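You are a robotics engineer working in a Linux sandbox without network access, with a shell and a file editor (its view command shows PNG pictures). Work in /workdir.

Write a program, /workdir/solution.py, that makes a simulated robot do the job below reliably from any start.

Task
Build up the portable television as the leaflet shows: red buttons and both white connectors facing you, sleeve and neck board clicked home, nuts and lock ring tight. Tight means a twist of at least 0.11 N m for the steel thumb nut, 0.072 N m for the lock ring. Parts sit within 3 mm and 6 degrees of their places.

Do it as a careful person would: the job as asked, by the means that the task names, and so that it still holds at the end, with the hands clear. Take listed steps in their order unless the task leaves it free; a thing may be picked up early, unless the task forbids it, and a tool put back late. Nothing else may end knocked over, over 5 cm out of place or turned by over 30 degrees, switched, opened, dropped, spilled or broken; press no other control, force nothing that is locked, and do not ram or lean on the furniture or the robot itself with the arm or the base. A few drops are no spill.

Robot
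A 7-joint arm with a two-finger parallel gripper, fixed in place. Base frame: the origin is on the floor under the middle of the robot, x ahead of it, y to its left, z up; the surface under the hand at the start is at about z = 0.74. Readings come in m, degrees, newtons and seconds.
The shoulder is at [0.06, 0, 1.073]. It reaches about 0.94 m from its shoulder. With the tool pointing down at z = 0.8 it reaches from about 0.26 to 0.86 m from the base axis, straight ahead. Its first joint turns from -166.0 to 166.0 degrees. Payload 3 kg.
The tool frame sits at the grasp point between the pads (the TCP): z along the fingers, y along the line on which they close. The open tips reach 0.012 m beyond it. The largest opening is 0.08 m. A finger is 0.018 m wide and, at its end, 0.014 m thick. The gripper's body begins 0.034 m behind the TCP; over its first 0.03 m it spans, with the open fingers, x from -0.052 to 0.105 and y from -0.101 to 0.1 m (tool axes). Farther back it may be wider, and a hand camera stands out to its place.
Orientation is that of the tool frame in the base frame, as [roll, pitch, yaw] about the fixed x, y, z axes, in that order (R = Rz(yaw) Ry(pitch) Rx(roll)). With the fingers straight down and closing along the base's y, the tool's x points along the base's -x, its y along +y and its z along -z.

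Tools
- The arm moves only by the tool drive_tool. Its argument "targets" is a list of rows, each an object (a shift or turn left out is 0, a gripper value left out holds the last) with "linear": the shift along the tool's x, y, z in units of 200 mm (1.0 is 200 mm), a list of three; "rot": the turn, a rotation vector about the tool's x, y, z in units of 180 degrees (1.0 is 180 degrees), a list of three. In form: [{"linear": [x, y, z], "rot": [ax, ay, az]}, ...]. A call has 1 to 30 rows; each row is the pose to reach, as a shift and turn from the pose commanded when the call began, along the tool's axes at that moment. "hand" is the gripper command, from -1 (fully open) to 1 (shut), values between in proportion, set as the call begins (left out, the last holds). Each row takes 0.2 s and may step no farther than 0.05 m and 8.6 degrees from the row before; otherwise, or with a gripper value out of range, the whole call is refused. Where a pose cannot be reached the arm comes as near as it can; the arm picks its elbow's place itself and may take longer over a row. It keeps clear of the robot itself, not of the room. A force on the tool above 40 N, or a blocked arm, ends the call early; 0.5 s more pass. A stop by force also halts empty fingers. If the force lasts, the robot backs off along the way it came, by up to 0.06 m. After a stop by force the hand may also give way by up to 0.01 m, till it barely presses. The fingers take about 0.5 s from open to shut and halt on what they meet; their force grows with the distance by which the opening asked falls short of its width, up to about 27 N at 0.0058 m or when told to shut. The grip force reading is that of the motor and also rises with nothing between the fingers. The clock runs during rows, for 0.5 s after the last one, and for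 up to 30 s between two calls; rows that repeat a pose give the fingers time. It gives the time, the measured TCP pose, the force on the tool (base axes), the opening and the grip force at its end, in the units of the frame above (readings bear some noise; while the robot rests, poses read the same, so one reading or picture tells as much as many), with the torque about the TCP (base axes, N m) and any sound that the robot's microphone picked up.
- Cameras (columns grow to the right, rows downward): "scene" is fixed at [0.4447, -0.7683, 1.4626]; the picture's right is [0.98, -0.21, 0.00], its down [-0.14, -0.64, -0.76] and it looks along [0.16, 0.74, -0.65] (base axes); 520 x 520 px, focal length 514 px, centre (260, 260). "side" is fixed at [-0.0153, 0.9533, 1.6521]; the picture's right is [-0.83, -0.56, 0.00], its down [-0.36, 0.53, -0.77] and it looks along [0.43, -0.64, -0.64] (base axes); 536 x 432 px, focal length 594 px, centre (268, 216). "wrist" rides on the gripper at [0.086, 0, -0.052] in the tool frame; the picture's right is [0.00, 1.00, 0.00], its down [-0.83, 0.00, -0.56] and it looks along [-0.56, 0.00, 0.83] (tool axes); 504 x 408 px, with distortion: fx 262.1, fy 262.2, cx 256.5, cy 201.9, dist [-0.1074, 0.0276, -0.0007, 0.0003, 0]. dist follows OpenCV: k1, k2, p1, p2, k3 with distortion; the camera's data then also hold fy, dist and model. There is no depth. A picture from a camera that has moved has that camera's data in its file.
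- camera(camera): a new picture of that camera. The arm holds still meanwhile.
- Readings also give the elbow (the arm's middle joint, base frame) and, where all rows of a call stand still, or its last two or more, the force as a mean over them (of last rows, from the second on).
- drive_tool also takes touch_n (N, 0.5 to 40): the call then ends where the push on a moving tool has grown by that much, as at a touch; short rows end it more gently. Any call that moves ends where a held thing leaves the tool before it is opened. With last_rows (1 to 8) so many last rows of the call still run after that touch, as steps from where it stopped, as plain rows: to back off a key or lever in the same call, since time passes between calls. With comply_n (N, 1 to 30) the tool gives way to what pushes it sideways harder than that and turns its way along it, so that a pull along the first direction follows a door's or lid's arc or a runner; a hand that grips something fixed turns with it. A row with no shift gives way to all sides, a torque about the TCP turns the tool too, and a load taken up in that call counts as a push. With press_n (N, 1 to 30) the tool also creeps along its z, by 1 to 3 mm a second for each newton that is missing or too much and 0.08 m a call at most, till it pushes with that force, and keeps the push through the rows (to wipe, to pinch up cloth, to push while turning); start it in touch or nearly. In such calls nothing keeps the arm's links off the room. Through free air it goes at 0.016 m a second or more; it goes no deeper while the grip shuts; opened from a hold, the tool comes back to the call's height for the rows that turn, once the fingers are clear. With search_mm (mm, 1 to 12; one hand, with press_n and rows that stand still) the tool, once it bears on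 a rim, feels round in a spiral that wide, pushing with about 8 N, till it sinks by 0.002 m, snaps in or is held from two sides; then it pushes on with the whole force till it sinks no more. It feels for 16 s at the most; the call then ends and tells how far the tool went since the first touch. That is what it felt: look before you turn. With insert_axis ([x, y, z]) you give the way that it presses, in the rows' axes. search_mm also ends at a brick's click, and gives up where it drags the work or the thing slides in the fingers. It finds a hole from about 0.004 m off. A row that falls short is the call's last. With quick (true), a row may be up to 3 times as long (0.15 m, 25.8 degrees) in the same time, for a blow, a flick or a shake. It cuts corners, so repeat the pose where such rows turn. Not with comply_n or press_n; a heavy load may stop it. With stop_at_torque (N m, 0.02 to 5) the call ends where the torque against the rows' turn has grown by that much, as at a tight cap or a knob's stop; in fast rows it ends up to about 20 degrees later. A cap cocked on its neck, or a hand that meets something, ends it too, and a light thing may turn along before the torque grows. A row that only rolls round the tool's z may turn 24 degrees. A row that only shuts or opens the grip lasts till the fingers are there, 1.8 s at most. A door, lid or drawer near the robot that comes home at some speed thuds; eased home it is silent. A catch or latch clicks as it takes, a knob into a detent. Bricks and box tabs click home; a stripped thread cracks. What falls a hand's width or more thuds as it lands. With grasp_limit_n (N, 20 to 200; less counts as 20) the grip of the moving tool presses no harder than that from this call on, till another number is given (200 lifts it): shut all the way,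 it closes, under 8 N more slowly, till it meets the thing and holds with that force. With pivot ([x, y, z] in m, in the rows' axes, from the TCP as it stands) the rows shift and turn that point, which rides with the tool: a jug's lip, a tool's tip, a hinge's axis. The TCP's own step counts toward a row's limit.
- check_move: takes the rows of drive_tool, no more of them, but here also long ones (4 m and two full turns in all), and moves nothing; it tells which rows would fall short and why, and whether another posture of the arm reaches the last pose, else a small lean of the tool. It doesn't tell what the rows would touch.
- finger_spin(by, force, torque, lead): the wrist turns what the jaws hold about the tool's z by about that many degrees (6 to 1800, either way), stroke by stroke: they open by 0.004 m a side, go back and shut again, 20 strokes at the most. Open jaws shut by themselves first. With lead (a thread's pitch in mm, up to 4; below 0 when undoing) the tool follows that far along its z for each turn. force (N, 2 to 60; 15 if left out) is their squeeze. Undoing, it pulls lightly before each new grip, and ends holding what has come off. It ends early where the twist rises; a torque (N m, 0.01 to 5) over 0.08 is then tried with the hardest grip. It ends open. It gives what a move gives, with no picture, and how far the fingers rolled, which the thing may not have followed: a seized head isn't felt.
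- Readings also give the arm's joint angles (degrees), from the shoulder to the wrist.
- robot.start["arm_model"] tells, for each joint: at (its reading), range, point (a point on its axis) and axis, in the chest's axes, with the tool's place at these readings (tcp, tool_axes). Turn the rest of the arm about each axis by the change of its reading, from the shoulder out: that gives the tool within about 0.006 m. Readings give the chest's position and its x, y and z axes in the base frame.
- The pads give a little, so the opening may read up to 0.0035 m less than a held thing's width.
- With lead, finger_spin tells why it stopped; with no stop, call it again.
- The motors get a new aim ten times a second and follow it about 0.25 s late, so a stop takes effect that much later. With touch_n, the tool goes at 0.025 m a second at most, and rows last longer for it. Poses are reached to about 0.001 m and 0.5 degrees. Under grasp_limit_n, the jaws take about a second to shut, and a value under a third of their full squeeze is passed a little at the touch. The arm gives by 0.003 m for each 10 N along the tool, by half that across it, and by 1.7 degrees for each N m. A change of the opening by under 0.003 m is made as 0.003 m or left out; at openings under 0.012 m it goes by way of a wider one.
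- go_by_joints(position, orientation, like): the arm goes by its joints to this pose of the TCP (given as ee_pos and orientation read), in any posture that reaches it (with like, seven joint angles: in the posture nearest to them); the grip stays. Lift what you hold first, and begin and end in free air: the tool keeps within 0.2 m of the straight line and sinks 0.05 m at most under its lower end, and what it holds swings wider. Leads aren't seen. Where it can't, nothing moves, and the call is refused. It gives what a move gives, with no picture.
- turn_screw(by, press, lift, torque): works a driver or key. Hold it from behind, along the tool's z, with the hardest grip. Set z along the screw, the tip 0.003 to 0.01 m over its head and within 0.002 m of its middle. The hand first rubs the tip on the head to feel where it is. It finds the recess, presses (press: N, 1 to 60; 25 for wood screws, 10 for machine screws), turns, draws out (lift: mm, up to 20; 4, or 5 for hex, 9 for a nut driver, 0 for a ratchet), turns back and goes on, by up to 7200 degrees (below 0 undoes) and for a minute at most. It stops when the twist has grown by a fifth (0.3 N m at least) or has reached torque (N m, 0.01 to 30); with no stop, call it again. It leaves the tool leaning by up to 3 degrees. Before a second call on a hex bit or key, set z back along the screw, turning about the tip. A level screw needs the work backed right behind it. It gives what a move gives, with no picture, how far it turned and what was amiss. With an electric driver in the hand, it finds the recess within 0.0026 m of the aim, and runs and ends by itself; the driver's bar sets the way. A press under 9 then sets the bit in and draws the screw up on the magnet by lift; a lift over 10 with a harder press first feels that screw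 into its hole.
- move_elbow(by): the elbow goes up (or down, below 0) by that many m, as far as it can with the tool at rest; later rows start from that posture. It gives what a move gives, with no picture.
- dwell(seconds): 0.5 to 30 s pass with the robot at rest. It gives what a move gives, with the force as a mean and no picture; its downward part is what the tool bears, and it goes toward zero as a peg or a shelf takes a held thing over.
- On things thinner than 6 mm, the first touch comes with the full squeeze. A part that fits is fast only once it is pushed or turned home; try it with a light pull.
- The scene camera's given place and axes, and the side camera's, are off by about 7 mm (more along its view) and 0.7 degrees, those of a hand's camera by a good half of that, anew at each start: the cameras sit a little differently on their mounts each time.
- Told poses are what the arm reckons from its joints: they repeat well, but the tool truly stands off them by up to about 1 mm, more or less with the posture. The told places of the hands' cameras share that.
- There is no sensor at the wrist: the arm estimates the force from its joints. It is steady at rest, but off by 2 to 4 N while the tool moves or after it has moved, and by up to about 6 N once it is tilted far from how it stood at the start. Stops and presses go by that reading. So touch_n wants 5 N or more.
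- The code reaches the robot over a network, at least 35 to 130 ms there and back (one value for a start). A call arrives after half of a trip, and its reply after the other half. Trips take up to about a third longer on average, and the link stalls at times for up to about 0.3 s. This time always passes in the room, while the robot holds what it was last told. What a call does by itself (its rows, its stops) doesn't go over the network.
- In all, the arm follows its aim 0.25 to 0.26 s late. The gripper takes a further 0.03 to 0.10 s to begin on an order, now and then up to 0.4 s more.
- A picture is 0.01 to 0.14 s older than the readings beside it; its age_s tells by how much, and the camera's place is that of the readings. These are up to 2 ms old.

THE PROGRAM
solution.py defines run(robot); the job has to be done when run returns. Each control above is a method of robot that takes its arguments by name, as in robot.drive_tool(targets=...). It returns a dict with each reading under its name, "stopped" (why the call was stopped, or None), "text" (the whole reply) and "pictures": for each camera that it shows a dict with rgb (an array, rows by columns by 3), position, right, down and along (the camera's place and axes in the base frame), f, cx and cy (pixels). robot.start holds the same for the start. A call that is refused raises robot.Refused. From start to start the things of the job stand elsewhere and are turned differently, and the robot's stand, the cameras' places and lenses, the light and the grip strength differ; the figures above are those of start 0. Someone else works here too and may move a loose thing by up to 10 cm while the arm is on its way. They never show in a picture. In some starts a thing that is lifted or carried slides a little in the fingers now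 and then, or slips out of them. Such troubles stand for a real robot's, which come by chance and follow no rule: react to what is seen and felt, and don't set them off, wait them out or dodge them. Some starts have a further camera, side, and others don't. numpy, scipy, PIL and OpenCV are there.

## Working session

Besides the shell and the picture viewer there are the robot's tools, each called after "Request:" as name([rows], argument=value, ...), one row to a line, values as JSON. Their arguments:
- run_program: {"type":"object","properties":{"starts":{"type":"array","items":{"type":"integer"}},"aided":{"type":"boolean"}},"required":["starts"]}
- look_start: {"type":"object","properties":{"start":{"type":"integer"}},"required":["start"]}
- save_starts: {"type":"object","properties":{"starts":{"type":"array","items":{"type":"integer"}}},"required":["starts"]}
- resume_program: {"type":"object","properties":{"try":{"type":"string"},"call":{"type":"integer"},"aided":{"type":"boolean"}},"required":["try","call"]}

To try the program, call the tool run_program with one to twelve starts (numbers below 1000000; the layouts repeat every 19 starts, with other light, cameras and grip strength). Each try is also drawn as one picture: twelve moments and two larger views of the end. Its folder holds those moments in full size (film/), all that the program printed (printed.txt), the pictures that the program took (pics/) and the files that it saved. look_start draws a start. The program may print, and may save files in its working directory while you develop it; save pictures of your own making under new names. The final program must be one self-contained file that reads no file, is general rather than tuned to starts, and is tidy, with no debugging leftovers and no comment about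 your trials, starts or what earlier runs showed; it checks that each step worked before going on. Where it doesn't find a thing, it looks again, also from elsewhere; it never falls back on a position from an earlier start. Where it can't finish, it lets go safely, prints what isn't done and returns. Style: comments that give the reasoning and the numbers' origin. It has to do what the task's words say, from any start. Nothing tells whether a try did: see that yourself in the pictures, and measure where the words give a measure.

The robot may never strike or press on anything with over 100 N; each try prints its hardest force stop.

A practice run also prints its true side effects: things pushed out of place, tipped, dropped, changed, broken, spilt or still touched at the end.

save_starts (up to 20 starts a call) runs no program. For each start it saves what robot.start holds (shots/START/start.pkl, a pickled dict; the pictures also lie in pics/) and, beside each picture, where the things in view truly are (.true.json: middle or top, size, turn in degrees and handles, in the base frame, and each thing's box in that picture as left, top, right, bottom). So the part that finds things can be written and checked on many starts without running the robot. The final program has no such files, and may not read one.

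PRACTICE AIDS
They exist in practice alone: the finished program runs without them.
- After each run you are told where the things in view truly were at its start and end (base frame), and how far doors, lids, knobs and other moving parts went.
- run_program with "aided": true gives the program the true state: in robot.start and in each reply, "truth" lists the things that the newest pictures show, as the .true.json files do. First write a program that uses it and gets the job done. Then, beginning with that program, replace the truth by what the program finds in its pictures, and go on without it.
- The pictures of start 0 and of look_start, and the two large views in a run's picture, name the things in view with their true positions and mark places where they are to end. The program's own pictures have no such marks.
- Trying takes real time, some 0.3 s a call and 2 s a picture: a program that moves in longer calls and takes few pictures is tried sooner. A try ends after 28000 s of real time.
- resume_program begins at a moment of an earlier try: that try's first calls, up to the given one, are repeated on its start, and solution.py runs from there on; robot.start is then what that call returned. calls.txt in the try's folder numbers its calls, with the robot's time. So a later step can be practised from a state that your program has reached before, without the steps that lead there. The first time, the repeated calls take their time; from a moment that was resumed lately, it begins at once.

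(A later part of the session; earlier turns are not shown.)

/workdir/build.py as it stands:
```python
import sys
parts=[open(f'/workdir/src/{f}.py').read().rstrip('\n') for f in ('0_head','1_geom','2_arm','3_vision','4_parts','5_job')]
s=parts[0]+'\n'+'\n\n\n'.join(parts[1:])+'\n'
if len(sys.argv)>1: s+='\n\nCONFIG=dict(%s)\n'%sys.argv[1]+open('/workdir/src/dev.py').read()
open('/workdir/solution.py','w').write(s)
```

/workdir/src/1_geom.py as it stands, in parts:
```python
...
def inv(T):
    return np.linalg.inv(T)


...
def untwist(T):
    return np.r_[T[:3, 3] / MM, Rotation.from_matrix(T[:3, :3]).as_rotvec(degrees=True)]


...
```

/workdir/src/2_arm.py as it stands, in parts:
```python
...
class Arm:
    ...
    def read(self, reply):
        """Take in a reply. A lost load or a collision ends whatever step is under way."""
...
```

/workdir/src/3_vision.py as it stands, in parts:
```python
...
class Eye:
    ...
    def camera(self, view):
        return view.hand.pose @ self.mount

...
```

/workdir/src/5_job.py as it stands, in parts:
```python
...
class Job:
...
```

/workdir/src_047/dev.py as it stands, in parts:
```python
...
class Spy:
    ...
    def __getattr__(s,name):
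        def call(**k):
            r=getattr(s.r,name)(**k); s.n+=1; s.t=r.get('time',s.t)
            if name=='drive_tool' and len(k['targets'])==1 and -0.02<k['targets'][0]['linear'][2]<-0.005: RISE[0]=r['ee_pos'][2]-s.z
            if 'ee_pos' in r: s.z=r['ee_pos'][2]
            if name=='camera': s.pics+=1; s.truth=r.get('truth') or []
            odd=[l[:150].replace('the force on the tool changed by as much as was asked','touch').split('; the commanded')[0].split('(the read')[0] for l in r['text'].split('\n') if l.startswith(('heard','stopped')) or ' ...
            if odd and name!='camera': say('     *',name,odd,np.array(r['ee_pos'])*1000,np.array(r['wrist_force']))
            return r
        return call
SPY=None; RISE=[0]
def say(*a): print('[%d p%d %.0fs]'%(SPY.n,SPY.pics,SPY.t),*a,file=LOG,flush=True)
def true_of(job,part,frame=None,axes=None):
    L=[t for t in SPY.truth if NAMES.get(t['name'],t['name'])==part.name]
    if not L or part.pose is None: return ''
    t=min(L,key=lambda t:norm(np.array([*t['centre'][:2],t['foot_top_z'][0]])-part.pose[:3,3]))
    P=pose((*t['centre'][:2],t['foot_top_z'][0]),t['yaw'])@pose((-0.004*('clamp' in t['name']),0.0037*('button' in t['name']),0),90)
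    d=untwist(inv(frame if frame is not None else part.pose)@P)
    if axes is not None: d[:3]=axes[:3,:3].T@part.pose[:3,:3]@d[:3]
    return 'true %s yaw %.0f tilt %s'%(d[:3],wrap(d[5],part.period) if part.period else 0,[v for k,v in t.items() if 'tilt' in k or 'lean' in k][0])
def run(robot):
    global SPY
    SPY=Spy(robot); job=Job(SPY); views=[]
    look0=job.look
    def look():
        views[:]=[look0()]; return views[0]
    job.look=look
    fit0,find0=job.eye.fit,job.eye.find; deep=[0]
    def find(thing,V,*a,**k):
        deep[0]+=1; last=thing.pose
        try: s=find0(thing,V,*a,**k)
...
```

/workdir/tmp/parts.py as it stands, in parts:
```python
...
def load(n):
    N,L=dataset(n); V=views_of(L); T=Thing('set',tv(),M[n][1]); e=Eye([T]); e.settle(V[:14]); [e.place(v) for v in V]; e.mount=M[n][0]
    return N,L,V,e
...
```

Request:
run_program(starts=[100016,100017,100018,100019,100020,100022,100025,100026,100029,100030,100031,100033])

```text
start 100016: the program ran to its end; ended at 1096 s after 727 calls; force stops 0; side effects: none; picture: runs/047_start100016/film.png
truly, at the start (base frame, m): oval speaker middle [0.758, 0.3, 0.754], turned -81.0 degrees; button board middle [0.711, -0.22, 0.768], turned -90.0 degrees; degaussing loop middle [0.551, 0.368, 0.744], turned 49.0 degrees; deflection yoke middle [0.737, 0.441, 0.766], turned 73.0 degrees; yoke clamp middle [0.773, -0.203, 0.745], turned -97.0 degrees; purity ring middle [0.635, -0.26, 0.761], turned -90.0 degrees; purity ring middle [0.555, -0.19, 0.761], turned -90.0 degrees; four-pole ring middle [0.555, -0.33, 0.761], turned -90.0 degrees; four-pole ring middle [0.635, -0.19, 0.761], turned -90.0 degrees; six-pole ring middle [0.555, -0.26, 0.761], turned -90.0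 degrees; six-pole ring middle [0.635, -0.33, 0.761], turned -90.0 degrees; steel thumb nut middle [0.757, 0.03, 0.748], turned 20.0 degrees; steel thumb nut middle [0.754, 0.179, 0.748], turned 60.0 degrees; magnet sleeve middle [0.763, -0.267, 0.755], turned 172.0 degrees; lock ring middle [0.559, -0.402, 0.745], turned -115.0 degrees; neck board middle [0.868, 0.206, 0.751], turned -75.0 degrees
truly, at the end (base frame, m): oval speaker middle [0.626, -0.075, 0.766], turned -90.0 degrees; button board middle [0.53, 0.07, 0.764], turned -90.0 degrees; degaussing loop middle [0.624, 0.069, 0.784], turned -90.0 degrees; deflection yoke middle [0.626, 0.07, 0.888], turned -88.0 degrees; yoke clamp middle [0.626, 0.065, 0.907], turned -88.0 degrees; purity ring middle [0.625, 0.069, 0.922], turned -90.0 degrees; purity ring middle [0.625, 0.07, 0.92], turned -90.0 degrees; four-pole ring middle [0.625, 0.069, 0.928], turned -90.0 degrees; four-pole ring middle [0.625, 0.069, 0.925], turned -90.0 degrees; six-pole ring middle [0.626, 0.07, 0.933], turned -90.0 degrees; six-pole ring middle [0.626, 0.07, 0.931], turned -90.0 degrees; steel thumb nut middle [0.575, -0.075, 0.762], turned 66.0 degrees; steel thumb nut middle [0.675, -0.075, 0.762], turned 153.0 degrees; magnet sleeve middle [0.625, 0.07, 0.929], turned -98.0 degrees; lock ring middle [0.625, 0.07, 0.94], turned -70.0 degrees; neck board middle [0.625, 0.07, 0.973], turned -90.0 degrees
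yoke: it slipped from the fingers
The television is built up.

start 100017: the program ran to its end; ended at 707 s after 419 calls; force stops 0; side effects: none; picture: runs/047_start100017/film.png
truly, at the start (base frame, m): oval speaker middle [0.622, 0.203, 0.754], turned -97.0 degrees; button board middle [0.711, -0.27, 0.768], turned -90.0 degrees; degaussing loop middle [0.704, 0.383, 0.744], turned 26.0 degrees; deflection yoke middle [0.909, 0.214, 0.766], turned 61.0 degrees; yoke clamp middle [0.779, -0.422, 0.745], turned 89.0 degrees; purity ring middle [0.636, -0.311, 0.761], turned -90.0 degrees; purity ring middle [0.555, -0.24, 0.761], turned -90.0 degrees; four-pole ring middle [0.555, -0.38, 0.761], turned -90.0 degrees; four-pole ring middle [0.635, -0.24, 0.761], turned -90.0 degrees; six-pole ring middle [0.555, -0.31, 0.761], turned -90.0 degrees; six-pole ring middle [0.635, -0.38, 0.761], turned -90.0 degrees; steel thumb nut middle [0.842, 0.038, 0.748], turned 18.0 degrees; steel thumb nut middle [0.798, -0.081, 0.748], turned -121.0 degrees; magnet sleeve middle [0.774, -0.166, 0.755], turned -46.0 degrees; lock ring middle [0.421, -0.447, 0.745], turned -99.0 degrees; neck board middle [0.79, 0.154, 0.751], turned 25.0 degrees
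truly, at the end (base frame, m): oval speaker middle [0.626, -0.125, 0.766], turned -90.0 degrees; button board middle [0.53, 0.019, 0.764], turned -90.0 degrees; degaussing loop middle [0.704, 0.383, 0.744], turned 26.0 degrees; deflection yoke middle [0.909, 0.214, 0.766], turned 61.0 degrees; yoke clamp middle [0.779, -0.422, 0.745], turned 89.0 degrees; purity ring middle [0.636, -0.311, 0.761], turned -90.0 degrees; purity ring middle [0.555, -0.24, 0.761], turned -90.0 degrees; four-pole ring middle [0.555, -0.38, 0.761], turned -90.0 degrees; four-pole ring middle [0.635, -0.24, 0.761], turned -90.0 degrees; six-pole ring middle [0.555, -0.31, 0.761], turned -90.0 degrees; six-pole ring middle [0.635, -0.38, 0.761], turned -90.0 degrees; steel thumb nut middle [0.576, -0.126, 0.762], turned 29.0 degrees; steel thumb nut middle [0.658, -0.14, 0.763], turned -52.0 degrees; magnet sleeve middle [0.774, -0.166, 0.755], turned -46.0 degrees; lock ring middle [0.421, -0.447, 0.745], turned -99.0 degrees; neck board middle [0.79, 0.154, 0.751], turned 25.0 degrees
thumb nut: it slipped from the fingers
thumb nut: it is not to be seen
thumb nut: it is not to be seen
thumb nut: it is not to be seen
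thumb nut: it is not to be seen
Not done: thumb nut, degaussing loop, yoke, clamp, sleeve, brown ring, brown ring, blue ring, blue ring, white ring, white ring, lock ring, neck board

start 100018: the program ran to its end; ended at 1003 s after 669 calls; force stops 0; side effects: none; picture: runs/047_start100018/film.png
truly, at the start (base frame, m): oval speaker middle [0.934, 0.037, 0.754], turned -17.0 degrees; button board middle [0.711, -0.37, 0.768], turned -90.0 degrees; degaussing loop middle [0.533, 0.208, 0.744], turned -56.0 degrees; deflection yoke middle [0.76, 0.195, 0.766], turned 46.0 degrees; yoke clamp middle [0.786, -0.418, 0.745], turned 41.0 degrees; purity ring middle [0.635, -0.41, 0.761], turned -90.0 degrees; purity ring middle [0.555, -0.34, 0.761], turned -90.0 degrees; four-pole ring middle [0.555, -0.48, 0.761], turned -90.0 degrees; four-pole ring middle [0.635, -0.34, 0.761], turned -90.0 degrees; six-pole ring middle [0.555, -0.41, 0.761], turned -90.0 degrees; six-pole ring middle [0.635, -0.48, 0.761], turned -90.0 degrees; steel thumb nut middle [0.745, 0.112, 0.748], turned -80.0 degrees; steel thumb nut middle [0.785, -0.218, 0.748], turned 165.0 degrees; magnet sleeve middle [0.465, -0.341, 0.755], turned -4.0 degrees; lock ring middle [0.675, -0.539, 0.745], turned 105.0 degrees; neck board middle [0.816, -0.023, 0.751], turned 44.0 degrees
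truly, at the end (base frame, m): oval speaker middle [0.624, -0.224, 0.766], turned -90.0 degrees; button board middle [0.528, -0.079, 0.764], turned -90.0 degrees; degaussing loop middle [0.625, -0.078, 0.784], turned -90.0 degrees; deflection yoke middle [0.624, -0.079, 0.888], turned -88.0 degrees; yoke clamp middle [0.624, -0.083, 0.907], turned -90.0 degrees; purity ring middle [0.624, -0.079, 0.92], turned -90.0 degrees; purity ring middle [0.624, -0.08, 0.922], turned -90.0 degrees; four-pole ring middle [0.624, -0.08, 0.925], turned -90.0 degrees; four-pole ring middle [0.624, -0.08, 0.928], turned -90.0 degrees; six-pole ring middle [0.624, -0.08, 0.933], turned -90.0 degrees; six-pole ring middle [0.624, -0.08, 0.931], turned -90.0 degrees; steel thumb nut middle [0.574, -0.224, 0.762], turned -41.0 degrees; steel thumb nut middle [0.674, -0.224, 0.762], turned -123.0 degrees; magnet sleeve middle [0.624, -0.079, 0.929], turned 104.0 degrees; lock ring middle [0.624, -0.079, 0.94], turned 63.0 degrees; neck board middle [0.624, -0.079, 0.973], turned -91.0 degrees
The television is built up.

start 100019: the program ran to its end; ended at 941 s after 648 calls; force stops 0; side effects: none; picture: runs/047_start100019/film.png
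truly, at the start (base frame, m): oval speaker middle [0.776, 0.258, 0.754], turned 2.0 degrees; button board middle [0.711, -0.17, 0.768], turned -90.0 degrees; degaussing loop middle [0.552, 0.379, 0.744], turned -13.0 degrees; deflection yoke middle [0.887, 0.215, 0.766], turned -38.0 degrees; yoke clamp middle [0.781, -0.04, 0.745], turned -66.0 degrees; purity ring middle [0.635, -0.21, 0.761], turned -90.0 degrees; purity ring middle [0.555, -0.14, 0.761], turned -90.0 degrees; four-pole ring middle [0.555, -0.28, 0.761], turned -90.0 degrees; four-pole ring middle [0.635, -0.14, 0.761], turned -90.0 degrees; six-pole ring middle [0.555, -0.21, 0.761], turned -90.0 degrees; six-pole ring middle [0.635, -0.28, 0.761], turned -90.0 degrees; steel thumb nut middle [0.784, -0.235, 0.748], turned -13.0 degrees; steel thumb nut middle [0.803, 0.161, 0.748], turned 172.0 degrees; magnet sleeve middle [0.629, -0.35, 0.755], turned 52.0 degrees; lock ring middle [0.449, -0.325, 0.745], turned -74.0 degrees; neck board middle [0.792, 0.385, 0.751], turned 80.0 degrees
truly, at the end (base frame, m): oval speaker middle [0.625, -0.024, 0.766], turned 90.0 degrees; button board middle [0.529, 0.12, 0.764], turned -90.0 degrees; degaussing loop middle [0.624, 0.119, 0.784], turned -90.0 degrees; deflection yoke middle [0.625, 0.12, 0.888], turned -88.0 degrees; yoke clamp middle [0.625, 0.116, 0.907], turned -90.0 degrees; purity ring middle [0.625, 0.12, 0.92], turned -90.0 degrees; purity ring middle [0.625, 0.12, 0.922], turned -90.0 degrees; four-pole ring middle [0.625, 0.12, 0.928], turned -90.0 degrees; four-pole ring middle [0.625, 0.12, 0.925], turned -90.0 degrees; six-pole ring middle [0.625, 0.12, 0.933], turned -90.0 degrees; six-pole ring middle [0.625, 0.12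, 0.931], turned -90.0 degrees; steel thumb nut middle [0.675, -0.025, 0.762], turned 68.0 degrees; steel thumb nut middle [0.575, -0.025, 0.762], turned -73.0 degrees; magnet sleeve middle [0.625, 0.12, 0.929], turned 142.0 degrees; lock ring middle [0.625, 0.12, 0.94], turned 17.0 degrees; neck board middle [0.625, 0.12, 0.973], turned -90.0 degrees
The television is built up.

start 100020: the program ran to its end; ended at 982 s after 645 calls; force stops 0; side effects: none; picture: runs/047_start100020/film.png
truly, at the start (base frame, m): oval speaker middle [0.694, 0.32, 0.754], turned 165.0 degrees; button board middle [0.711, -0.27, 0.768], turned -90.0 degrees; degaussing loop middle [0.539, 0.321, 0.744], turned 82.0 degrees; deflection yoke middle [0.828, 0.239, 0.766], turned 165.0 degrees; yoke clamp middle [0.365, -0.234, 0.745], turned 118.0 degrees; purity ring middle [0.635, -0.31, 0.761], turned -90.0 degrees; purity ring middle [0.555, -0.24, 0.761], turned -90.0 degrees; four-pole ring middle [0.555, -0.38, 0.761], turned -90.0 degrees; four-pole ring middle [0.634, -0.24, 0.761], turned -93.0 degrees; six-pole ring middle [0.554, -0.31, 0.761], turned -92.0 degrees; six-pole ring middle [0.635, -0.38, 0.761], turned -90.0 degrees; steel thumb nut middle [0.773, 0.079, 0.748], turned -135.0 degrees; steel thumb nut middle [0.585, -0.44, 0.748], turned -151.0 degrees; magnet sleeve middle [0.764, -0.398, 0.755], turned -84.0 degrees; lock ring middle [0.487, -0.438, 0.745], turned -4.0 degrees; neck board middle [0.439, -0.052, 0.751], turned 61.0 degrees
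truly, at the end (base frame, m): oval speaker middle [0.624, -0.125, 0.766], turned -90.0 degrees; button board middle [0.529, 0.021, 0.764], turned -90.0 degrees; degaussing loop middle [0.624, 0.019, 0.784], turned 89.0 degrees; deflection yoke middle [0.625, 0.02, 0.888], turned -91.0 degrees; yoke clamp middle [0.625, 0.016, 0.907], turned -90.0 degrees; purity ring middle [0.625, 0.02, 0.92], turned -90.0 degrees; purity ring middle [0.625, 0.02, 0.922], turned -90.0 degrees; four-pole ring middle [0.625, 0.02, 0.928], turned -90.0 degrees; four-pole ring middle [0.625, 0.02, 0.925], turned -90.0 degrees; six-pole ring middle [0.625, 0.02, 0.933], turned -90.0 degrees; six-pole ring middle [0.625, 0.02, 0.931], turned -90.0 degrees; steel thumb nut middle [0.575, -0.125, 0.762], turned -7.0 degrees; steel thumb nut middle [0.675, -0.125, 0.762], turned -114.0 degrees; magnet sleeve middle [0.625, 0.02, 0.929], turned 157.0 degrees; lock ring middle [0.625, 0.02, 0.94], turned 103.0 degrees; neck board middle [0.625, 0.02, 0.973], turned -90.0 degrees
The television is built up.

start 100022: the program ran to its end; ended at 1056 s after 702 calls; force stops 0; side effects: none; picture: runs/047_start100022/film.png
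truly, at the start (base frame, m): oval speaker middle [0.919, 0.054, 0.754], turned -166.0 degrees; button board middle [0.711, -0.37, 0.768], turned -90.0 degrees; degaussing loop middle [0.531, 0.168, 0.744], turned -95.0 degrees; deflection yoke middle [0.747, 0.209, 0.766], turned -166.0 degrees; yoke clamp middle [0.778, -0.287, 0.745], turned -78.0 degrees; purity ring middle [0.635, -0.41, 0.761], turned -90.0 degrees; purity ring middle [0.555, -0.34, 0.761], turned -90.0 degrees; four-pole ring middle [0.555, -0.48, 0.761], turned -90.0 degrees; four-pole ring middle [0.635, -0.34, 0.761], turned -90.0 degrees; six-pole ring middle [0.555, -0.41, 0.761], turned -90.0 degrees; six-pole ring middle [0.635, -0.48, 0.761], turned -90.0 degrees; steel thumb nut middle [0.474, -0.24, 0.748], turned -157.0 degrees; steel thumb nut middle [0.776, -0.142, 0.748], turned -161.0 degrees; magnet sleeve middle [0.789, -0.45, 0.755], turned -110.0 degrees; lock ring middle [0.611, -0.563, 0.745], turned 23.0 degrees; neck board middle [0.824, 0.061, 0.751], turned 180.0 degrees
truly, at the end (base frame, m): oval speaker middle [0.624, -0.225, 0.766], turned 90.0 degrees; button board middle [0.528, -0.08, 0.764], turned -90.0 degrees; degaussing loop middle [0.624, -0.081, 0.784], turned -90.0 degrees; deflection yoke middle [0.624, -0.08, 0.888], turned -89.0 degrees; yoke clamp middle [0.624, -0.084, 0.907], turned -90.0 degrees; purity ring middle [0.624, -0.08, 0.92], turned -90.0 degrees; purity ring middle [0.624, -0.08, 0.922], turned -90.0 degrees; four-pole ring middle [0.624, -0.08, 0.925], turned -90.0 degrees; four-pole ring middle [0.624, -0.08, 0.928], turned -90.0 degrees; six-pole ring middle [0.624, -0.08, 0.933], turned -90.0 degrees; six-pole ring middle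 [0.624, -0.08, 0.931], turned -90.0 degrees; steel thumb nut middle [0.674, -0.225, 0.762], turned -81.0 degrees; steel thumb nut middle [0.574, -0.225, 0.762], turned -96.0 degrees; magnet sleeve middle [0.624, -0.08, 0.929], turned -170.0 degrees; lock ring middle [0.624, -0.08, 0.94], turned 129.0 degrees; neck board middle [0.624, -0.08, 0.973], turned -90.0 degrees
neck board: it is not where it was
The television is built up.

start 100025: the program ran to its end; ended at 1310 s after 834 calls; force stops 0; side effects: none; picture: runs/047_start100025/film.png
truly, at the start (base frame, m): oval speaker middle [0.939, 0.078, 0.754], turned 168.0 degrees; button board middle [0.711, -0.37, 0.768], turned -90.0 degrees; degaussing loop middle [0.577, 0.163, 0.744], turned 79.0 degrees; deflection yoke middle [0.748, 0.255, 0.766], turned -90.0 degrees; yoke clamp middle [0.615, -0.545, 0.745], turned 90.0 degrees; purity ring middle [0.635, -0.41, 0.761], turned -90.0 degrees; purity ring middle [0.555, -0.34, 0.761], turned -90.0 degrees; four-pole ring middle [0.555, -0.48, 0.761], turned -90.0 degrees; four-pole ring middle [0.635, -0.34, 0.761], turned -90.0 degrees; six-pole ring middle [0.555, -0.41, 0.761], turned -90.0 degrees; six-pole ring middle [0.635, -0.48, 0.761], turned -90.0 degrees; steel thumb nut middle [0.766, -0.29, 0.748], turned -111.0 degrees; steel thumb nut middle [0.769, -0.356, 0.748], turned -6.0 degrees; magnet sleeve middle [0.792, -0.429, 0.755], turned -93.0 degrees; lock ring middle [0.752, -0.543, 0.745], turned -83.0 degrees; neck board middle [0.834, 0.032, 0.751], turned 139.0 degrees
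truly, at the end (base frame, m): oval speaker middle [0.625, -0.225, 0.766], turned 90.0 degrees; button board middle [0.529, -0.08, 0.764], turned -90.0 degrees; degaussing loop middle [0.626, -0.08, 0.784], turned 90.0 degrees; deflection yoke middle [0.626, -0.081, 0.888], turned -91.0 degrees; yoke clamp middle [0.625, -0.085, 0.907], turned -90.0 degrees; purity ring middle [0.625, -0.081, 0.92], turned -94.0 degrees; purity ring middle [0.625, -0.081, 0.922], turned -90.0 degrees; four-pole ring middle [0.625, -0.081, 0.925], turned -90.0 degrees; four-pole ring middle [0.625, -0.081, 0.928], turned -90.0 degrees; six-pole ring middle [0.625, -0.081, 0.933], turned -90.0 degrees; six-pole ring middle [0.625, -0.081, 0.931], turned -90.0 degrees; steel thumb nut middle [0.675, -0.226, 0.762], turned -38.0 degrees; steel thumb nut middle [0.575, -0.225, 0.762], turned 60.0 degrees; magnet sleeve middle [0.625, -0.081, 0.929], turned -79.0 degrees; lock ring middle [0.625, -0.081, 0.94], turned -101.0 degrees; neck board middle [0.625, -0.081, 0.973], turned -90.0 degrees
clamp: the hand cannot get at it
clamp: the hand cannot get at it
sleeve: it is not where it was
The television is built up.

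start 100026: the program ran to its end; ended at 1168 s after 762 calls; force stops 1, the hardest at 40 N; side effects: none; picture: runs/047_start100026/film.png
truly, at the start (base frame, m): oval speaker middle [0.715, 0.2, 0.754], turned 64.0 degrees; button board middle [0.711, -0.37, 0.768], turned -90.0 degrees; degaussing loop middle [0.493, 0.205, 0.744], turned 48.0 degrees; deflection yoke middle [0.894, 0.205, 0.766], turned -105.0 degrees; yoke clamp middle [0.777, -0.322, 0.745], turned -65.0 degrees; purity ring middle [0.635, -0.41, 0.761], turned -90.0 degrees; purity ring middle [0.555, -0.34, 0.761], turned -90.0 degrees; four-pole ring middle [0.555, -0.48, 0.761], turned -90.0 degrees; four-pole ring middle [0.635, -0.34, 0.761], turned -90.0 degrees; six-pole ring middle [0.555, -0.41, 0.761], turned -90.0 degrees; six-pole ring middle [0.635, -0.48, 0.761], turned -90.0 degrees; steel thumb nut middle [0.493, -0.372, 0.748], turned -171.0 degrees; steel thumb nut middle [0.787, -0.032, 0.748], turned 44.0 degrees; magnet sleeve middle [0.763, -0.42, 0.755], turned 57.0 degrees; lock ring middle [0.56, -0.546, 0.745], turned 105.0 degrees; neck board middle [0.82, 0.085, 0.751], turned -72.0 degrees
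truly, at the end (base frame, m): oval speaker middle [0.623, -0.225, 0.766], turned 90.0 degrees; button board middle [0.528, -0.08, 0.764], turned -90.0 degrees; degaussing loop middle [0.623, -0.082, 0.784], turned -90.0 degrees; deflection yoke middle [0.625, -0.081, 0.888], turned -88.0 degrees; yoke clamp middle [0.625, -0.085, 0.907], turned -90.0 degrees; purity ring middle [0.624, -0.08, 0.92], turned -90.0 degrees; purity ring middle [0.624, -0.081, 0.922], turned -90.0 degrees; four-pole ring middle [0.624, -0.08, 0.925], turned -90.0 degrees; four-pole ring middle [0.625, -0.081, 0.928], turned -90.0 degrees; six-pole ring middle [0.624, -0.081, 0.933], turned -91.0 degrees; six-pole ring middle [0.624, -0.081, 0.931], turned -90.0 degrees; steel thumb nut middle [0.674, -0.226, 0.762], turned -88.0 degrees; steel thumb nut middle [0.574, -0.225, 0.762], turned 172.0 degrees; magnet sleeve middle [0.624, -0.08, 0.929], turned -63.0 degrees; lock ring middle [0.624, -0.08, 0.94], turned 127.0 degrees; neck board middle [0.624, -0.08, 0.973], turned -90.0 degrees
speaker: it slipped from the fingers
degaussing loop: the arm met something
The television is built up.

start 100029: the program ran to its end; ended at 939 s after 658 calls; force stops 0; side effects: none; picture: runs/047_start100029/film.png
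truly, at the start (base frame, m): oval speaker middle [0.751, 0.256, 0.754], turned 86.0 degrees; button board middle [0.711, -0.27, 0.768], turned -90.0 degrees; degaussing loop middle [0.515, 0.308, 0.744], turned 104.0 degrees; deflection yoke middle [0.753, 0.406, 0.766], turned -62.0 degrees; yoke clamp middle [0.36, -0.25, 0.745], turned -103.0 degrees; purity ring middle [0.635, -0.31, 0.761], turned -90.0 degrees; purity ring middle [0.555, -0.24, 0.761], turned -90.0 degrees; four-pole ring middle [0.555, -0.38, 0.761], turned -90.0 degrees; four-pole ring middle [0.635, -0.24, 0.761], turned -90.0 degrees; six-pole ring middle [0.555, -0.31, 0.761], turned -90.0 degrees; six-pole ring middle [0.635, -0.38, 0.761], turned -90.0 degrees; steel thumb nut middle [0.443, 0.021, 0.748], turned -56.0 degrees; steel thumb nut middle [0.755, -0.142, 0.748], turned 69.0 degrees; magnet sleeve middle [0.815, -0.441, 0.755], turned 159.0 degrees; lock ring middle [0.434, -0.399, 0.745], turned 92.0 degrees; neck board middle [0.907, 0.126, 0.751], turned 142.0 degrees
truly, at the end (base frame, m): oval speaker middle [0.626, -0.124, 0.766], turned 90.0 degrees; button board middle [0.529, 0.021, 0.764], turned -90.0 degrees; degaussing loop middle [0.624, 0.02, 0.784], turned 90.0 degrees; deflection yoke middle [0.626, 0.021, 0.888], turned -90.0 degrees; yoke clamp middle [0.626, 0.016, 0.907], turned -90.0 degrees; purity ring middle [0.625, 0.02, 0.92], turned -90.0 degrees; purity ring middle [0.625, 0.021, 0.922], turned -90.0 degrees; four-pole ring middle [0.625, 0.02, 0.925], turned -90.0 degrees; four-pole ring middle [0.625, 0.02, 0.928], turned -90.0 degrees; six-pole ring middle [0.625, 0.02, 0.933], turned -90.0 degrees; six-pole ring middle [0.625, 0.02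, 0.931], turned -104.0 degrees; steel thumb nut middle [0.675, -0.125, 0.762], turned -6.0 degrees; steel thumb nut middle [0.575, -0.125, 0.762], turned 151.0 degrees; magnet sleeve middle [0.625, 0.02, 0.929], turned 114.0 degrees; lock ring middle [0.625, 0.02, 0.94], turned -161.0 degrees; neck board middle [0.625, 0.02, 0.973], turned -90.0 degrees
The television is built up.

start 100030: the program ran to its end; ended at 1424 s after 940 calls; force stops 0; side effects: none; picture: runs/047_start100030/film.png
truly, at the start (base frame, m): oval speaker middle [0.867, 0.172, 0.754], turned 139.0 degrees; button board middle [0.711, -0.27, 0.768], turned -90.0 degrees; degaussing loop middle [0.518, 0.357, 0.744], turned 99.0 degrees; deflection yoke middle [0.758, 0.382, 0.766], turned -84.0 degrees; yoke clamp middle [0.368, -0.349, 0.745], turned -103.0 degrees; purity ring middle [0.635, -0.31, 0.761], turned -90.0 degrees; purity ring middle [0.555, -0.24, 0.761], turned -90.0 degrees; four-pole ring middle [0.555, -0.38, 0.761], turned -90.0 degrees; four-pole ring middle [0.635, -0.24, 0.761], turned -90.0 degrees; six-pole ring middle [0.555, -0.31, 0.761], turned -90.0 degrees; six-pole ring middle [0.635, -0.38, 0.761], turned -90.0 degrees; steel thumb nut middle [0.44, -0.053, 0.748], turned 154.0 degrees; steel thumb nut middle [0.788, -0.36, 0.748], turned 140.0 degrees; magnet sleeve middle [0.79, -0.305, 0.755], turned -111.0 degrees; lock ring middle [0.672, -0.452, 0.745], turned -58.0 degrees; neck board middle [0.804, 0.053, 0.751], turned -138.0 degrees
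truly, at the end (base frame, m): oval speaker middle [0.622, -0.125, 0.766], turned -90.0 degrees; button board middle [0.527, 0.02, 0.764], turned -90.0 degrees; degaussing loop middle [0.623, 0.02, 0.784], turned 90.0 degrees; deflection yoke middle [0.623, 0.02, 0.888], turned -91.0 degrees; yoke clamp middle [0.623, 0.016, 0.907], turned -91.0 degrees; purity ring middle [0.623, 0.019, 0.92], turned -90.0 degrees; purity ring middle [0.623, 0.019, 0.922], turned -90.0 degrees; four-pole ring middle [0.623, 0.019, 0.928], turned -91.0 degrees; four-pole ring middle [0.623, 0.019, 0.925], turned -91.0 degrees; six-pole ring middle [0.623, 0.019, 0.933], turned -91.0 degrees; six-pole ring middle [0.623, 0.019, 0.931], turned -91.0 degrees; steel thumb nut middle [0.572, -0.125, 0.762], turned -151.0 degrees; steel thumb nut middle [0.672, -0.125, 0.762], turned -35.0 degrees; magnet sleeve middle [0.623, 0.02, 0.929], turned -20.0 degrees; lock ring middle [0.623, 0.02, 0.94], turned -12.0 degrees; neck board middle [0.623, 0.02, 0.973], turned -90.0 degrees
thumb nut: it is not where it was
thumb nut: it slipped from the fingers
thumb nut: it does not go down to its seat
clamp: it slipped from the fingers
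The television is built up.

start 100031: the program ran to its end; ended at 511 s after 299 calls; force stops 0; side effects: none; picture: runs/047_start100031/film.png
truly, at the start (base frame, m): oval speaker middle [0.879, 0.045, 0.754], turned 13.0 degrees; button board middle [0.711, -0.37, 0.768], turned -90.0 degrees; degaussing loop middle [0.436, 0.155, 0.744], turned -166.0 degrees; deflection yoke middle [0.828, 0.193, 0.766], turned -102.0 degrees; yoke clamp middle [0.44, -0.424, 0.745], turned 118.0 degrees; purity ring middle [0.634, -0.409, 0.761], turned -82.0 degrees; purity ring middle [0.555, -0.34, 0.761], turned -90.0 degrees; four-pole ring middle [0.555, -0.48, 0.761], turned -90.0 degrees; four-pole ring middle [0.635, -0.34, 0.761], turned -90.0 degrees; six-pole ring middle [0.555, -0.41, 0.761], turned -90.0 degrees; six-pole ring middle [0.635, -0.48, 0.761], turned -90.0 degrees; steel thumb nut middle [0.8, -0.149, 0.748], turned 41.0 degrees; steel thumb nut middle [0.481, -0.263, 0.748], turned 126.0 degrees; magnet sleeve middle [0.794, -0.249, 0.755], turned -18.0 degrees; lock ring middle [0.699, -0.547, 0.745], turned 149.0 degrees; neck board middle [0.771, -0.089, 0.751], turned 163.0 degrees
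truly, at the end (base frame, m): oval speaker middle [0.879, 0.045, 0.754], turned 13.0 degrees; button board middle [0.388, -0.092, 0.744], turned -44.0 degrees; degaussing loop middle [0.436, 0.155, 0.744], turned -166.0 degrees; deflection yoke middle [0.828, 0.193, 0.766], turned -102.0 degrees; yoke clamp middle [0.44, -0.424, 0.745], turned 118.0 degrees; purity ring middle [0.634, -0.409, 0.761], turned -82.0 degrees; purity ring middle [0.555, -0.34, 0.761], turned -90.0 degrees; four-pole ring middle [0.555, -0.48, 0.761], turned -90.0 degrees; four-pole ring middle [0.635, -0.34, 0.761], turned -90.0 degrees; six-pole ring middle [0.555, -0.41, 0.761], turned -90.0 degrees; six-pole ring middle [0.635, -0.48, 0.761], turned -90.0 degrees; steel thumb nut middle [0.8, -0.149, 0.748], turned 41.0 degrees; steel thumb nut middle [0.481, -0.263, 0.748], turned 126.0 degrees; magnet sleeve middle [0.794, -0.249, 0.755], turned -18.0 degrees; lock ring middle [0.699, -0.547, 0.745], turned 149.0 degrees; neck board middle [0.771, -0.089, 0.751], turned 163.0 degrees
button board: it does not go down to its seat
button board: it is not where it was
button board: it is not where it was
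button board: it is not where it was
button board: it is not where it was
Not done: button board, speaker, thumb nut, thumb nut, degaussing loop, yoke, clamp, sleeve, brown ring, brown ring, blue ring, blue ring, white ring, white ring, lock ring, neck board

start 100033: the program ran to its end; ended at 1191 s after 829 calls; force stops 0; side effects: none; picture: runs/047_start100033/film.png
truly, at the start (base frame, m): oval speaker middle [0.842, 0.145, 0.754], turned -78.0 degrees; button board middle [0.711, -0.27, 0.768], turned -90.0 degrees; degaussing loop middle [0.474, 0.28, 0.744], turned -51.0 degrees; deflection yoke middle [0.836, 0.374, 0.766], turned -2.0 degrees; yoke clamp middle [0.844, 0.056, 0.745], turned -89.0 degrees; purity ring middle [0.634, -0.309, 0.761], turned -95.0 degrees; purity ring middle [0.555, -0.24, 0.761], turned -90.0 degrees; four-pole ring middle [0.555, -0.38, 0.761], turned -90.0 degrees; four-pole ring middle [0.635, -0.24, 0.761], turned -90.0 degrees; six-pole ring middle [0.555, -0.31, 0.761], turned -90.0 degrees; six-pole ring middle [0.635, -0.38, 0.761], turned -90.0 degrees; steel thumb nut middle [0.752, -0.029, 0.748], turned 116.0 degrees; steel thumb nut middle [0.594, -0.197, 0.748], turned 108.0 degrees; magnet sleeve middle [0.785, -0.362, 0.755], turned 24.0 degrees; lock ring middle [0.772, -0.454, 0.745], turned -113.0 degrees; neck board middle [0.728, 0.238, 0.751], turned 1.0 degrees
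truly, at the end (base frame, m): oval speaker middle [0.625, -0.125, 0.766], turned -90.0 degrees; button board middle [0.529, 0.019, 0.764], turned -90.0 degrees; degaussing loop middle [0.624, 0.019, 0.784], turned -90.0 degrees; deflection yoke middle [0.625, 0.02, 0.888], turned -90.0 degrees; yoke clamp middle [0.625, 0.016, 0.907], turned -90.0 degrees; purity ring middle [0.625, 0.02, 0.92], turned -90.0 degrees; purity ring middle [0.625, 0.02, 0.922], turned -90.0 degrees; four-pole ring middle [0.625, 0.019, 0.925], turned -91.0 degrees; four-pole ring middle [0.625, 0.02, 0.928], turned -91.0 degrees; six-pole ring middle [0.625, 0.02, 0.933], turned -90.0 degrees; six-pole ring middle [0.625, 0.02, 0.931], turned -90.0 degrees; steel thumb nut middle [0.575, -0.125, 0.762], turned -175.0 degrees; steel thumb nut middle [0.675, -0.125, 0.762], turned 118.0 degrees; magnet sleeve middle [0.625, 0.02, 0.929], turned -96.0 degrees; lock ring middle [0.625, 0.02, 0.94], turned -168.0 degrees; neck board middle [0.625, 0.02, 0.973], turned -90.0 degrees
yoke: it is not where it was
neck board: it does not go down to its seat
The television is built up.
```

```bash
cd /workdir
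for s in 100017 100031; do echo $s; ls runs/047_start$s/pics | grep wrist | sort -n | tr '\n' ' ' | sed 's/_wrist.png//g; s/[0-9]*_wrist.json//g' | cut -c1-400; echo; done; sed -n 44,125p runs/047_start100031/calls.txt | awk '{printf "%s:%s:%s ", $1,$2,substr($4,1,2)}'
```

```text
100017
 000  003  007  010  014  018  021  025  028  032  036  041  044  048  051  057  068  075  081  093  100  106  117  219  224  234  274  277  280  284  287  290  293  296  300  303  307  310  313  317  323  326  329  332  335  339  342  345  348  351  356  359  362  365  371  374  377  380  383  386  390  393  396  399  403  406  409  412  418  421  424  427  430  433  436  440  443  446  450  453 

100031
 000  003  007  010  014  017  021  025  028  032  035  040  043  047  050  056  067  122  125  129  132  136  139  143  146  149  153  157  161  164  167  172  178  181  184  187  191  194  197  200  204  207  211  215  218  221  226  231  234  238  241  244  247  250  254  257  260  264  267  271  274  279  285  288  291  295  298  301  304  307  310  314  318  321  324  327  332 

44:81.7:dr 45:86.0:go 46:87.0:dw 47:87.0:ca 48:88.3:dr 49:89.8:dr 50:91.3:dr 51:92.2:dr 52:93.1:dr 53:96.7:go 54:98.2:dr 55:99.2:dw 56:99.3:ca 57:100.3:dr 58:101.9:dr 59:102.7:dr 60:103.4:dr 61:104.6:dr 62:105.4:dr 63:106.1:dr 64:107.5:dr 65:108.3:dr 66:109.0:dr 67:110.4:dr 68:111.1:dr 69:111.9:dr 70:113.0:dr 71:113.7:dr 72:114.4:dr 73:115.6:dr 74:116.4:dr 75:117.1:dr 76:118.7:dr 77:119.4:dr 78:120.2:dr 79:121.8:dr 80:122.5:dr 81:123.2:dr 82:124.2:dr 83:125.0:dr 84:125.7:dr 85:127.2:dr 86:128.0:dr 87:128.7:dr 88:129.8:dr 89:130.5:dr 90:131.2:dr 91:132.5:dr 92:133.2:dr 93:134.0:dr 94:135.2:dr 95:135.9:dr 96:137.0:dr 97:138.9:go 98:139.6:dr 99:141.4:dr 100:142.3:dr 101:143.3:dr 102:146.1:go 103:147.2:dw 104:147.2:ca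 105:149.0:go 106:150.0:dw 107:150.0:ca 108:152.9:go 109:154.0:dw 110:154.0:ca 111:156.1:go 112:157.1:dw 113:157.2:ca 114:160.1:go 115:161.1:dw 116:161.2:ca 117:164.0:go 118:165.1:dw 119:165.1:ca 120:170.1:go 121:171.1:dw 122:171.2:ca 123:173.2:go 124:174.3:dw 125:174.3:ca 
```

View /workdir/runs/047_start100017/film.png

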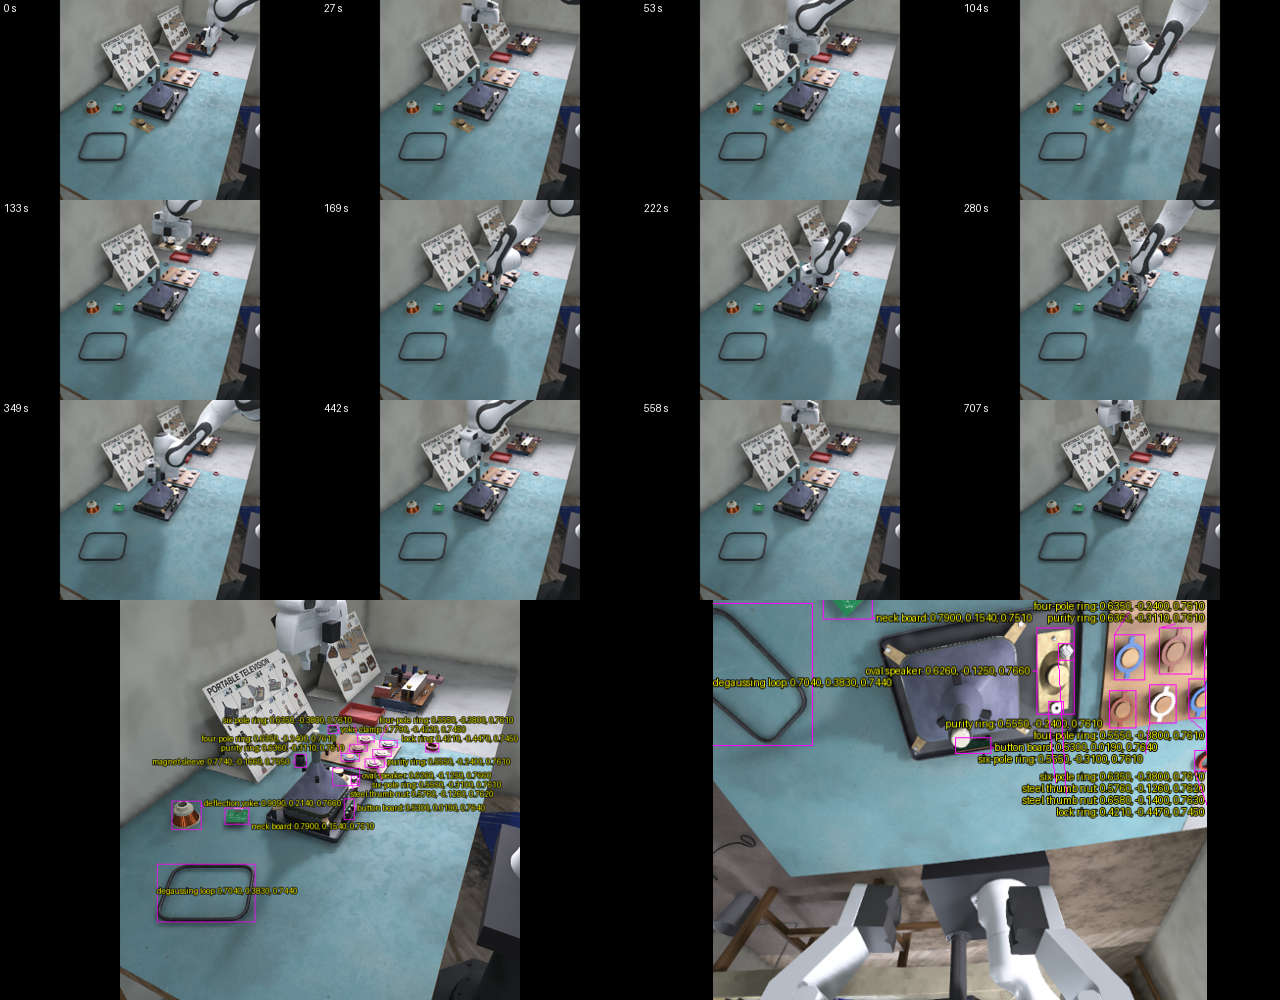

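```bash
cd /workdir && awk '$1>=183 && $1<=250 {printf "%s:%s:%s ", $1,$2,substr($4,1,2)}' runs/047_start100017/calls.txt; python3 - <<'E'
import cv2,numpy as np,json
def crop(run,k,box=(106,70,406,340),s=1.3):
    im=cv2.imread(f'/workdir/runs/047_start{run}/pics/{k:03d}_wrist.png'); im=(255*(im/255)**0.7).astype(np.uint8)[box[1]:box[3],box[0]:box[2]]
    return cv2.putText(cv2.resize(im,None,fx=s,fy=s,interpolation=cv2.INTER_CUBIC),f'{run} {k}',(3,14),0,0.5,(0,255,255))
r1=[crop(100017,k) for k in (219,224,234,307)]; r2=[crop(100031,k) for k in (56,67,122,178)]
cv2.imwrite('/workdir/tmp/a.png',np.vstack([np.hstack(r1),np.hstack(r2)]))
E
```

```text
183:280.5:fi 184:281.3:dr 185:282.7:dr 186:295.0:fi 187:296.0:dr 188:297.1:dw 189:297.1:ca 190:298.4:dr 191:301.9:go 192:303.7:dr 193:304.8:dw 194:304.9:ca 195:306.0:dr 196:307.6:dr 197:308.6:dr 198:309.6:dr 199:310.4:dr 200:314.5:go 201:316.3:dr 202:317.4:dw 203:317.5:ca 204:318.4:dr 205:319.5:dr 206:321.1:dr 207:322.6:dr 208:323.7:dr 209:324.5:dr 210:325.3:dr 211:326.7:dr 212:327.7:dr 213:328.5:dr 214:329.9:dr 215:330.7:dr 216:331.5:dr 217:332.8:dr 218:333.6:dr 219:334.3:dr 220:335.8:dr 221:336.6:dr 222:337.4:dr 223:338.6:dr 224:339.4:dr 225:340.2:dr 226:341.9:dr 227:342.7:dr 228:343.5:dr 229:344.8:dr 230:345.6:dr 231:346.4:dr 232:347.9:dr 233:348.7:dr 234:349.5:dr 235:350.8:dr 236:352.7:dr 237:353.7:dr 238:355.4:dr 239:358.3:go 240:359.4:dw 241:359.5:ca 242:361.5:go 243:362.6:dw 244:362.7:ca 245:364.9:go 246:366.0:dw 247:366.1:ca 248:368.2:go 249:369.3:dw 250:369.4:ca 
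```

View /workdir/tmp/a.png

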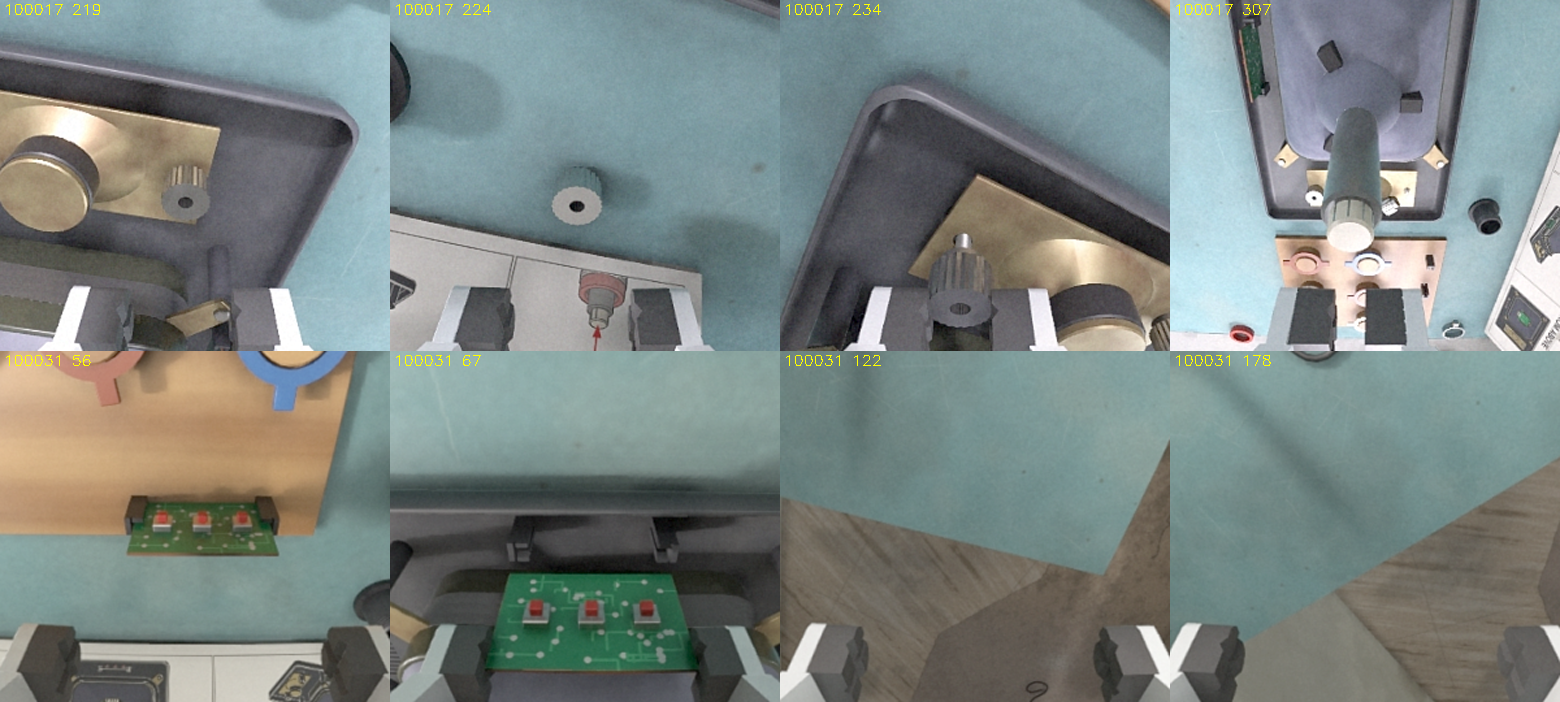

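```bash
cd /workdir && python3 - <<'E'
import cv2,numpy as np,glob
fs=sorted(glob.glob('/workdir/runs/047_start100029/pics/*wrist.png'),key=lambda f:int(f.split('/')[-1].split('_')[0]))
def crop(f,box=(156,90,356,330),s=1.3):
    im=cv2.imread(f); im=(255*(im/255)**0.9).astype(np.uint8)[box[1]:box[3],box[0]:box[2]]
    return cv2.putText(cv2.resize(im,None,fx=s,fy=s,interpolation=cv2.INTER_CUBIC),f.split('/')[-1][:3],(3,14),0,0.5,(0,255,255))
L=[crop(f) for f in fs[-14:-2]]
cv2.imwrite('/workdir/tmp/a.png',np.vstack([np.hstack(L[:6]),np.hstack(L[6:])]))
E
awk '$1>=545 && $1<=600 {printf "%s:%s:%s ", $1,$2,substr($4,1,2)}' runs/047_start100029/calls.txt
```

```text
545:776.9:dr 546:779.3:go 547:780.3:dw 548:780.4:ca 549:782.3:dr 550:783.9:dr 551:785.3:dr 552:786.2:dr 553:787.0:dr 554:788.9:go 555:789.8:dr 556:790.9:dw 557:790.9:ca 558:791.8:dr 559:796.4:dr 560:797.3:dr 561:798.3:dr 562:799.3:dw 563:799.4:ca 564:800.5:dr 565:801.6:dr 566:803.9:go 567:804.9:dw 568:805.0:ca 569:806.0:dr 570:807.5:dr 571:809.0:dr 572:809.9:dr 573:810.7:dr 574:813.2:go 575:813.9:dr 576:815.0:dw 577:815.0:ca 578:815.9:dr 579:820.5:dr 580:821.9:dr 581:822.6:dr 582:823.4:dr 583:824.8:dr 584:825.5:dr 585:827.1:dr 586:828.2:dr 587:830.2:dr 588:831.1:dr 589:833.1:dr 590:834.0:dr 591:836.0:dr 592:836.9:dr 593:838.9:dr 594:840.0:dr 595:842.0:dr 596:842.9:dr 597:844.9:dr 598:846.0:dr 599:848.0:dr 600:848.9:dr 
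```

View /workdir/tmp/a.png

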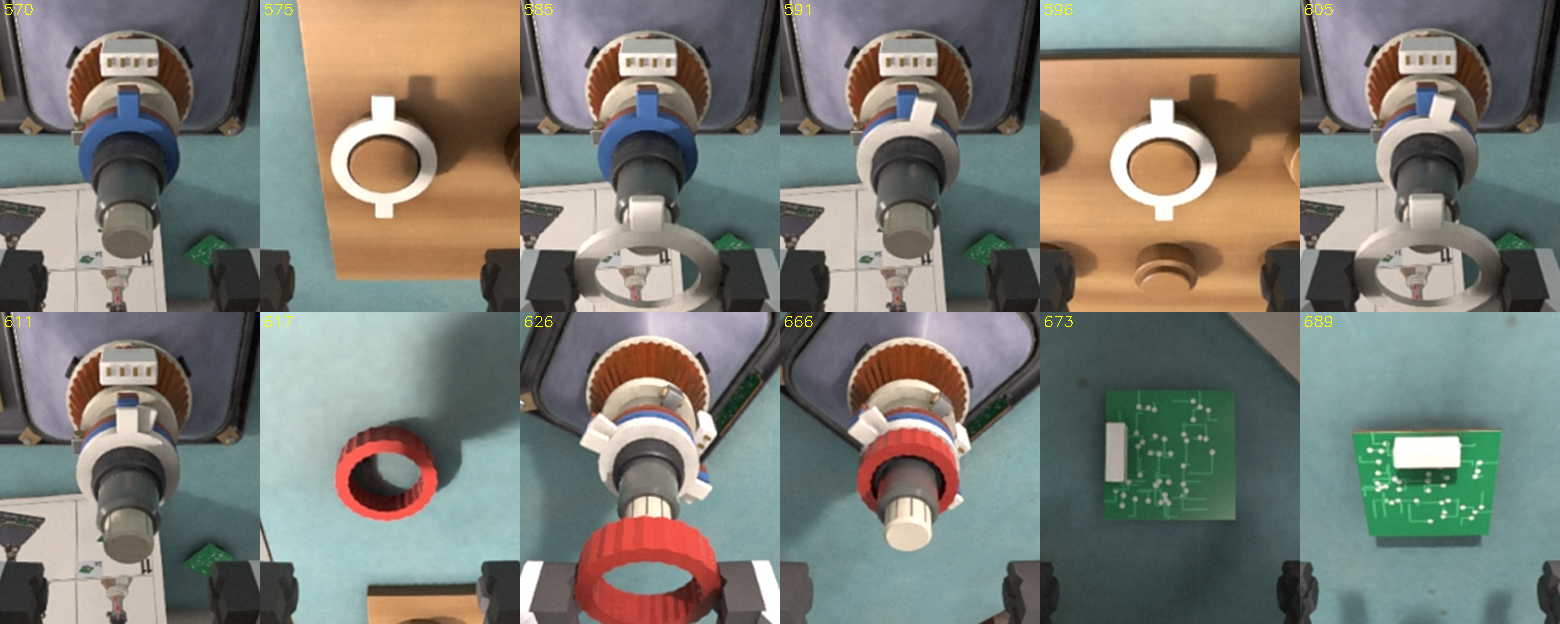

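```bash
cd /workdir && python3 - <<'E'
s=open('src/dev.py').read()
s=s.replace("""            return r
        return call""","""            if CONFIG.get('peek') and name=='drive_tool' and 'changed by as much' in r['text'] and JOB[0].arm.load:
                s.truth=s.r.camera(camera='wrist').get('truth') or []; a=JOB[0].arm; a.read(r)
                say('       peek foot',untwist(inv(JOB[0].set.pose)@a.load.pose)[:3],true_of(JOB[0],a.load,axes=a.pose))
            return r
        return call
JOB=[None]""")
s=s.replace("SPY=Spy(robot); job=Job(SPY); views=[]","SPY=Spy(robot); job=JOB[0]=Job(SPY); views=[]")
open('src/dev.py','w').write(s)
E
python3 build.py "only=[0,1,2,3,4],peek=1"
```

```text
(no output)
```

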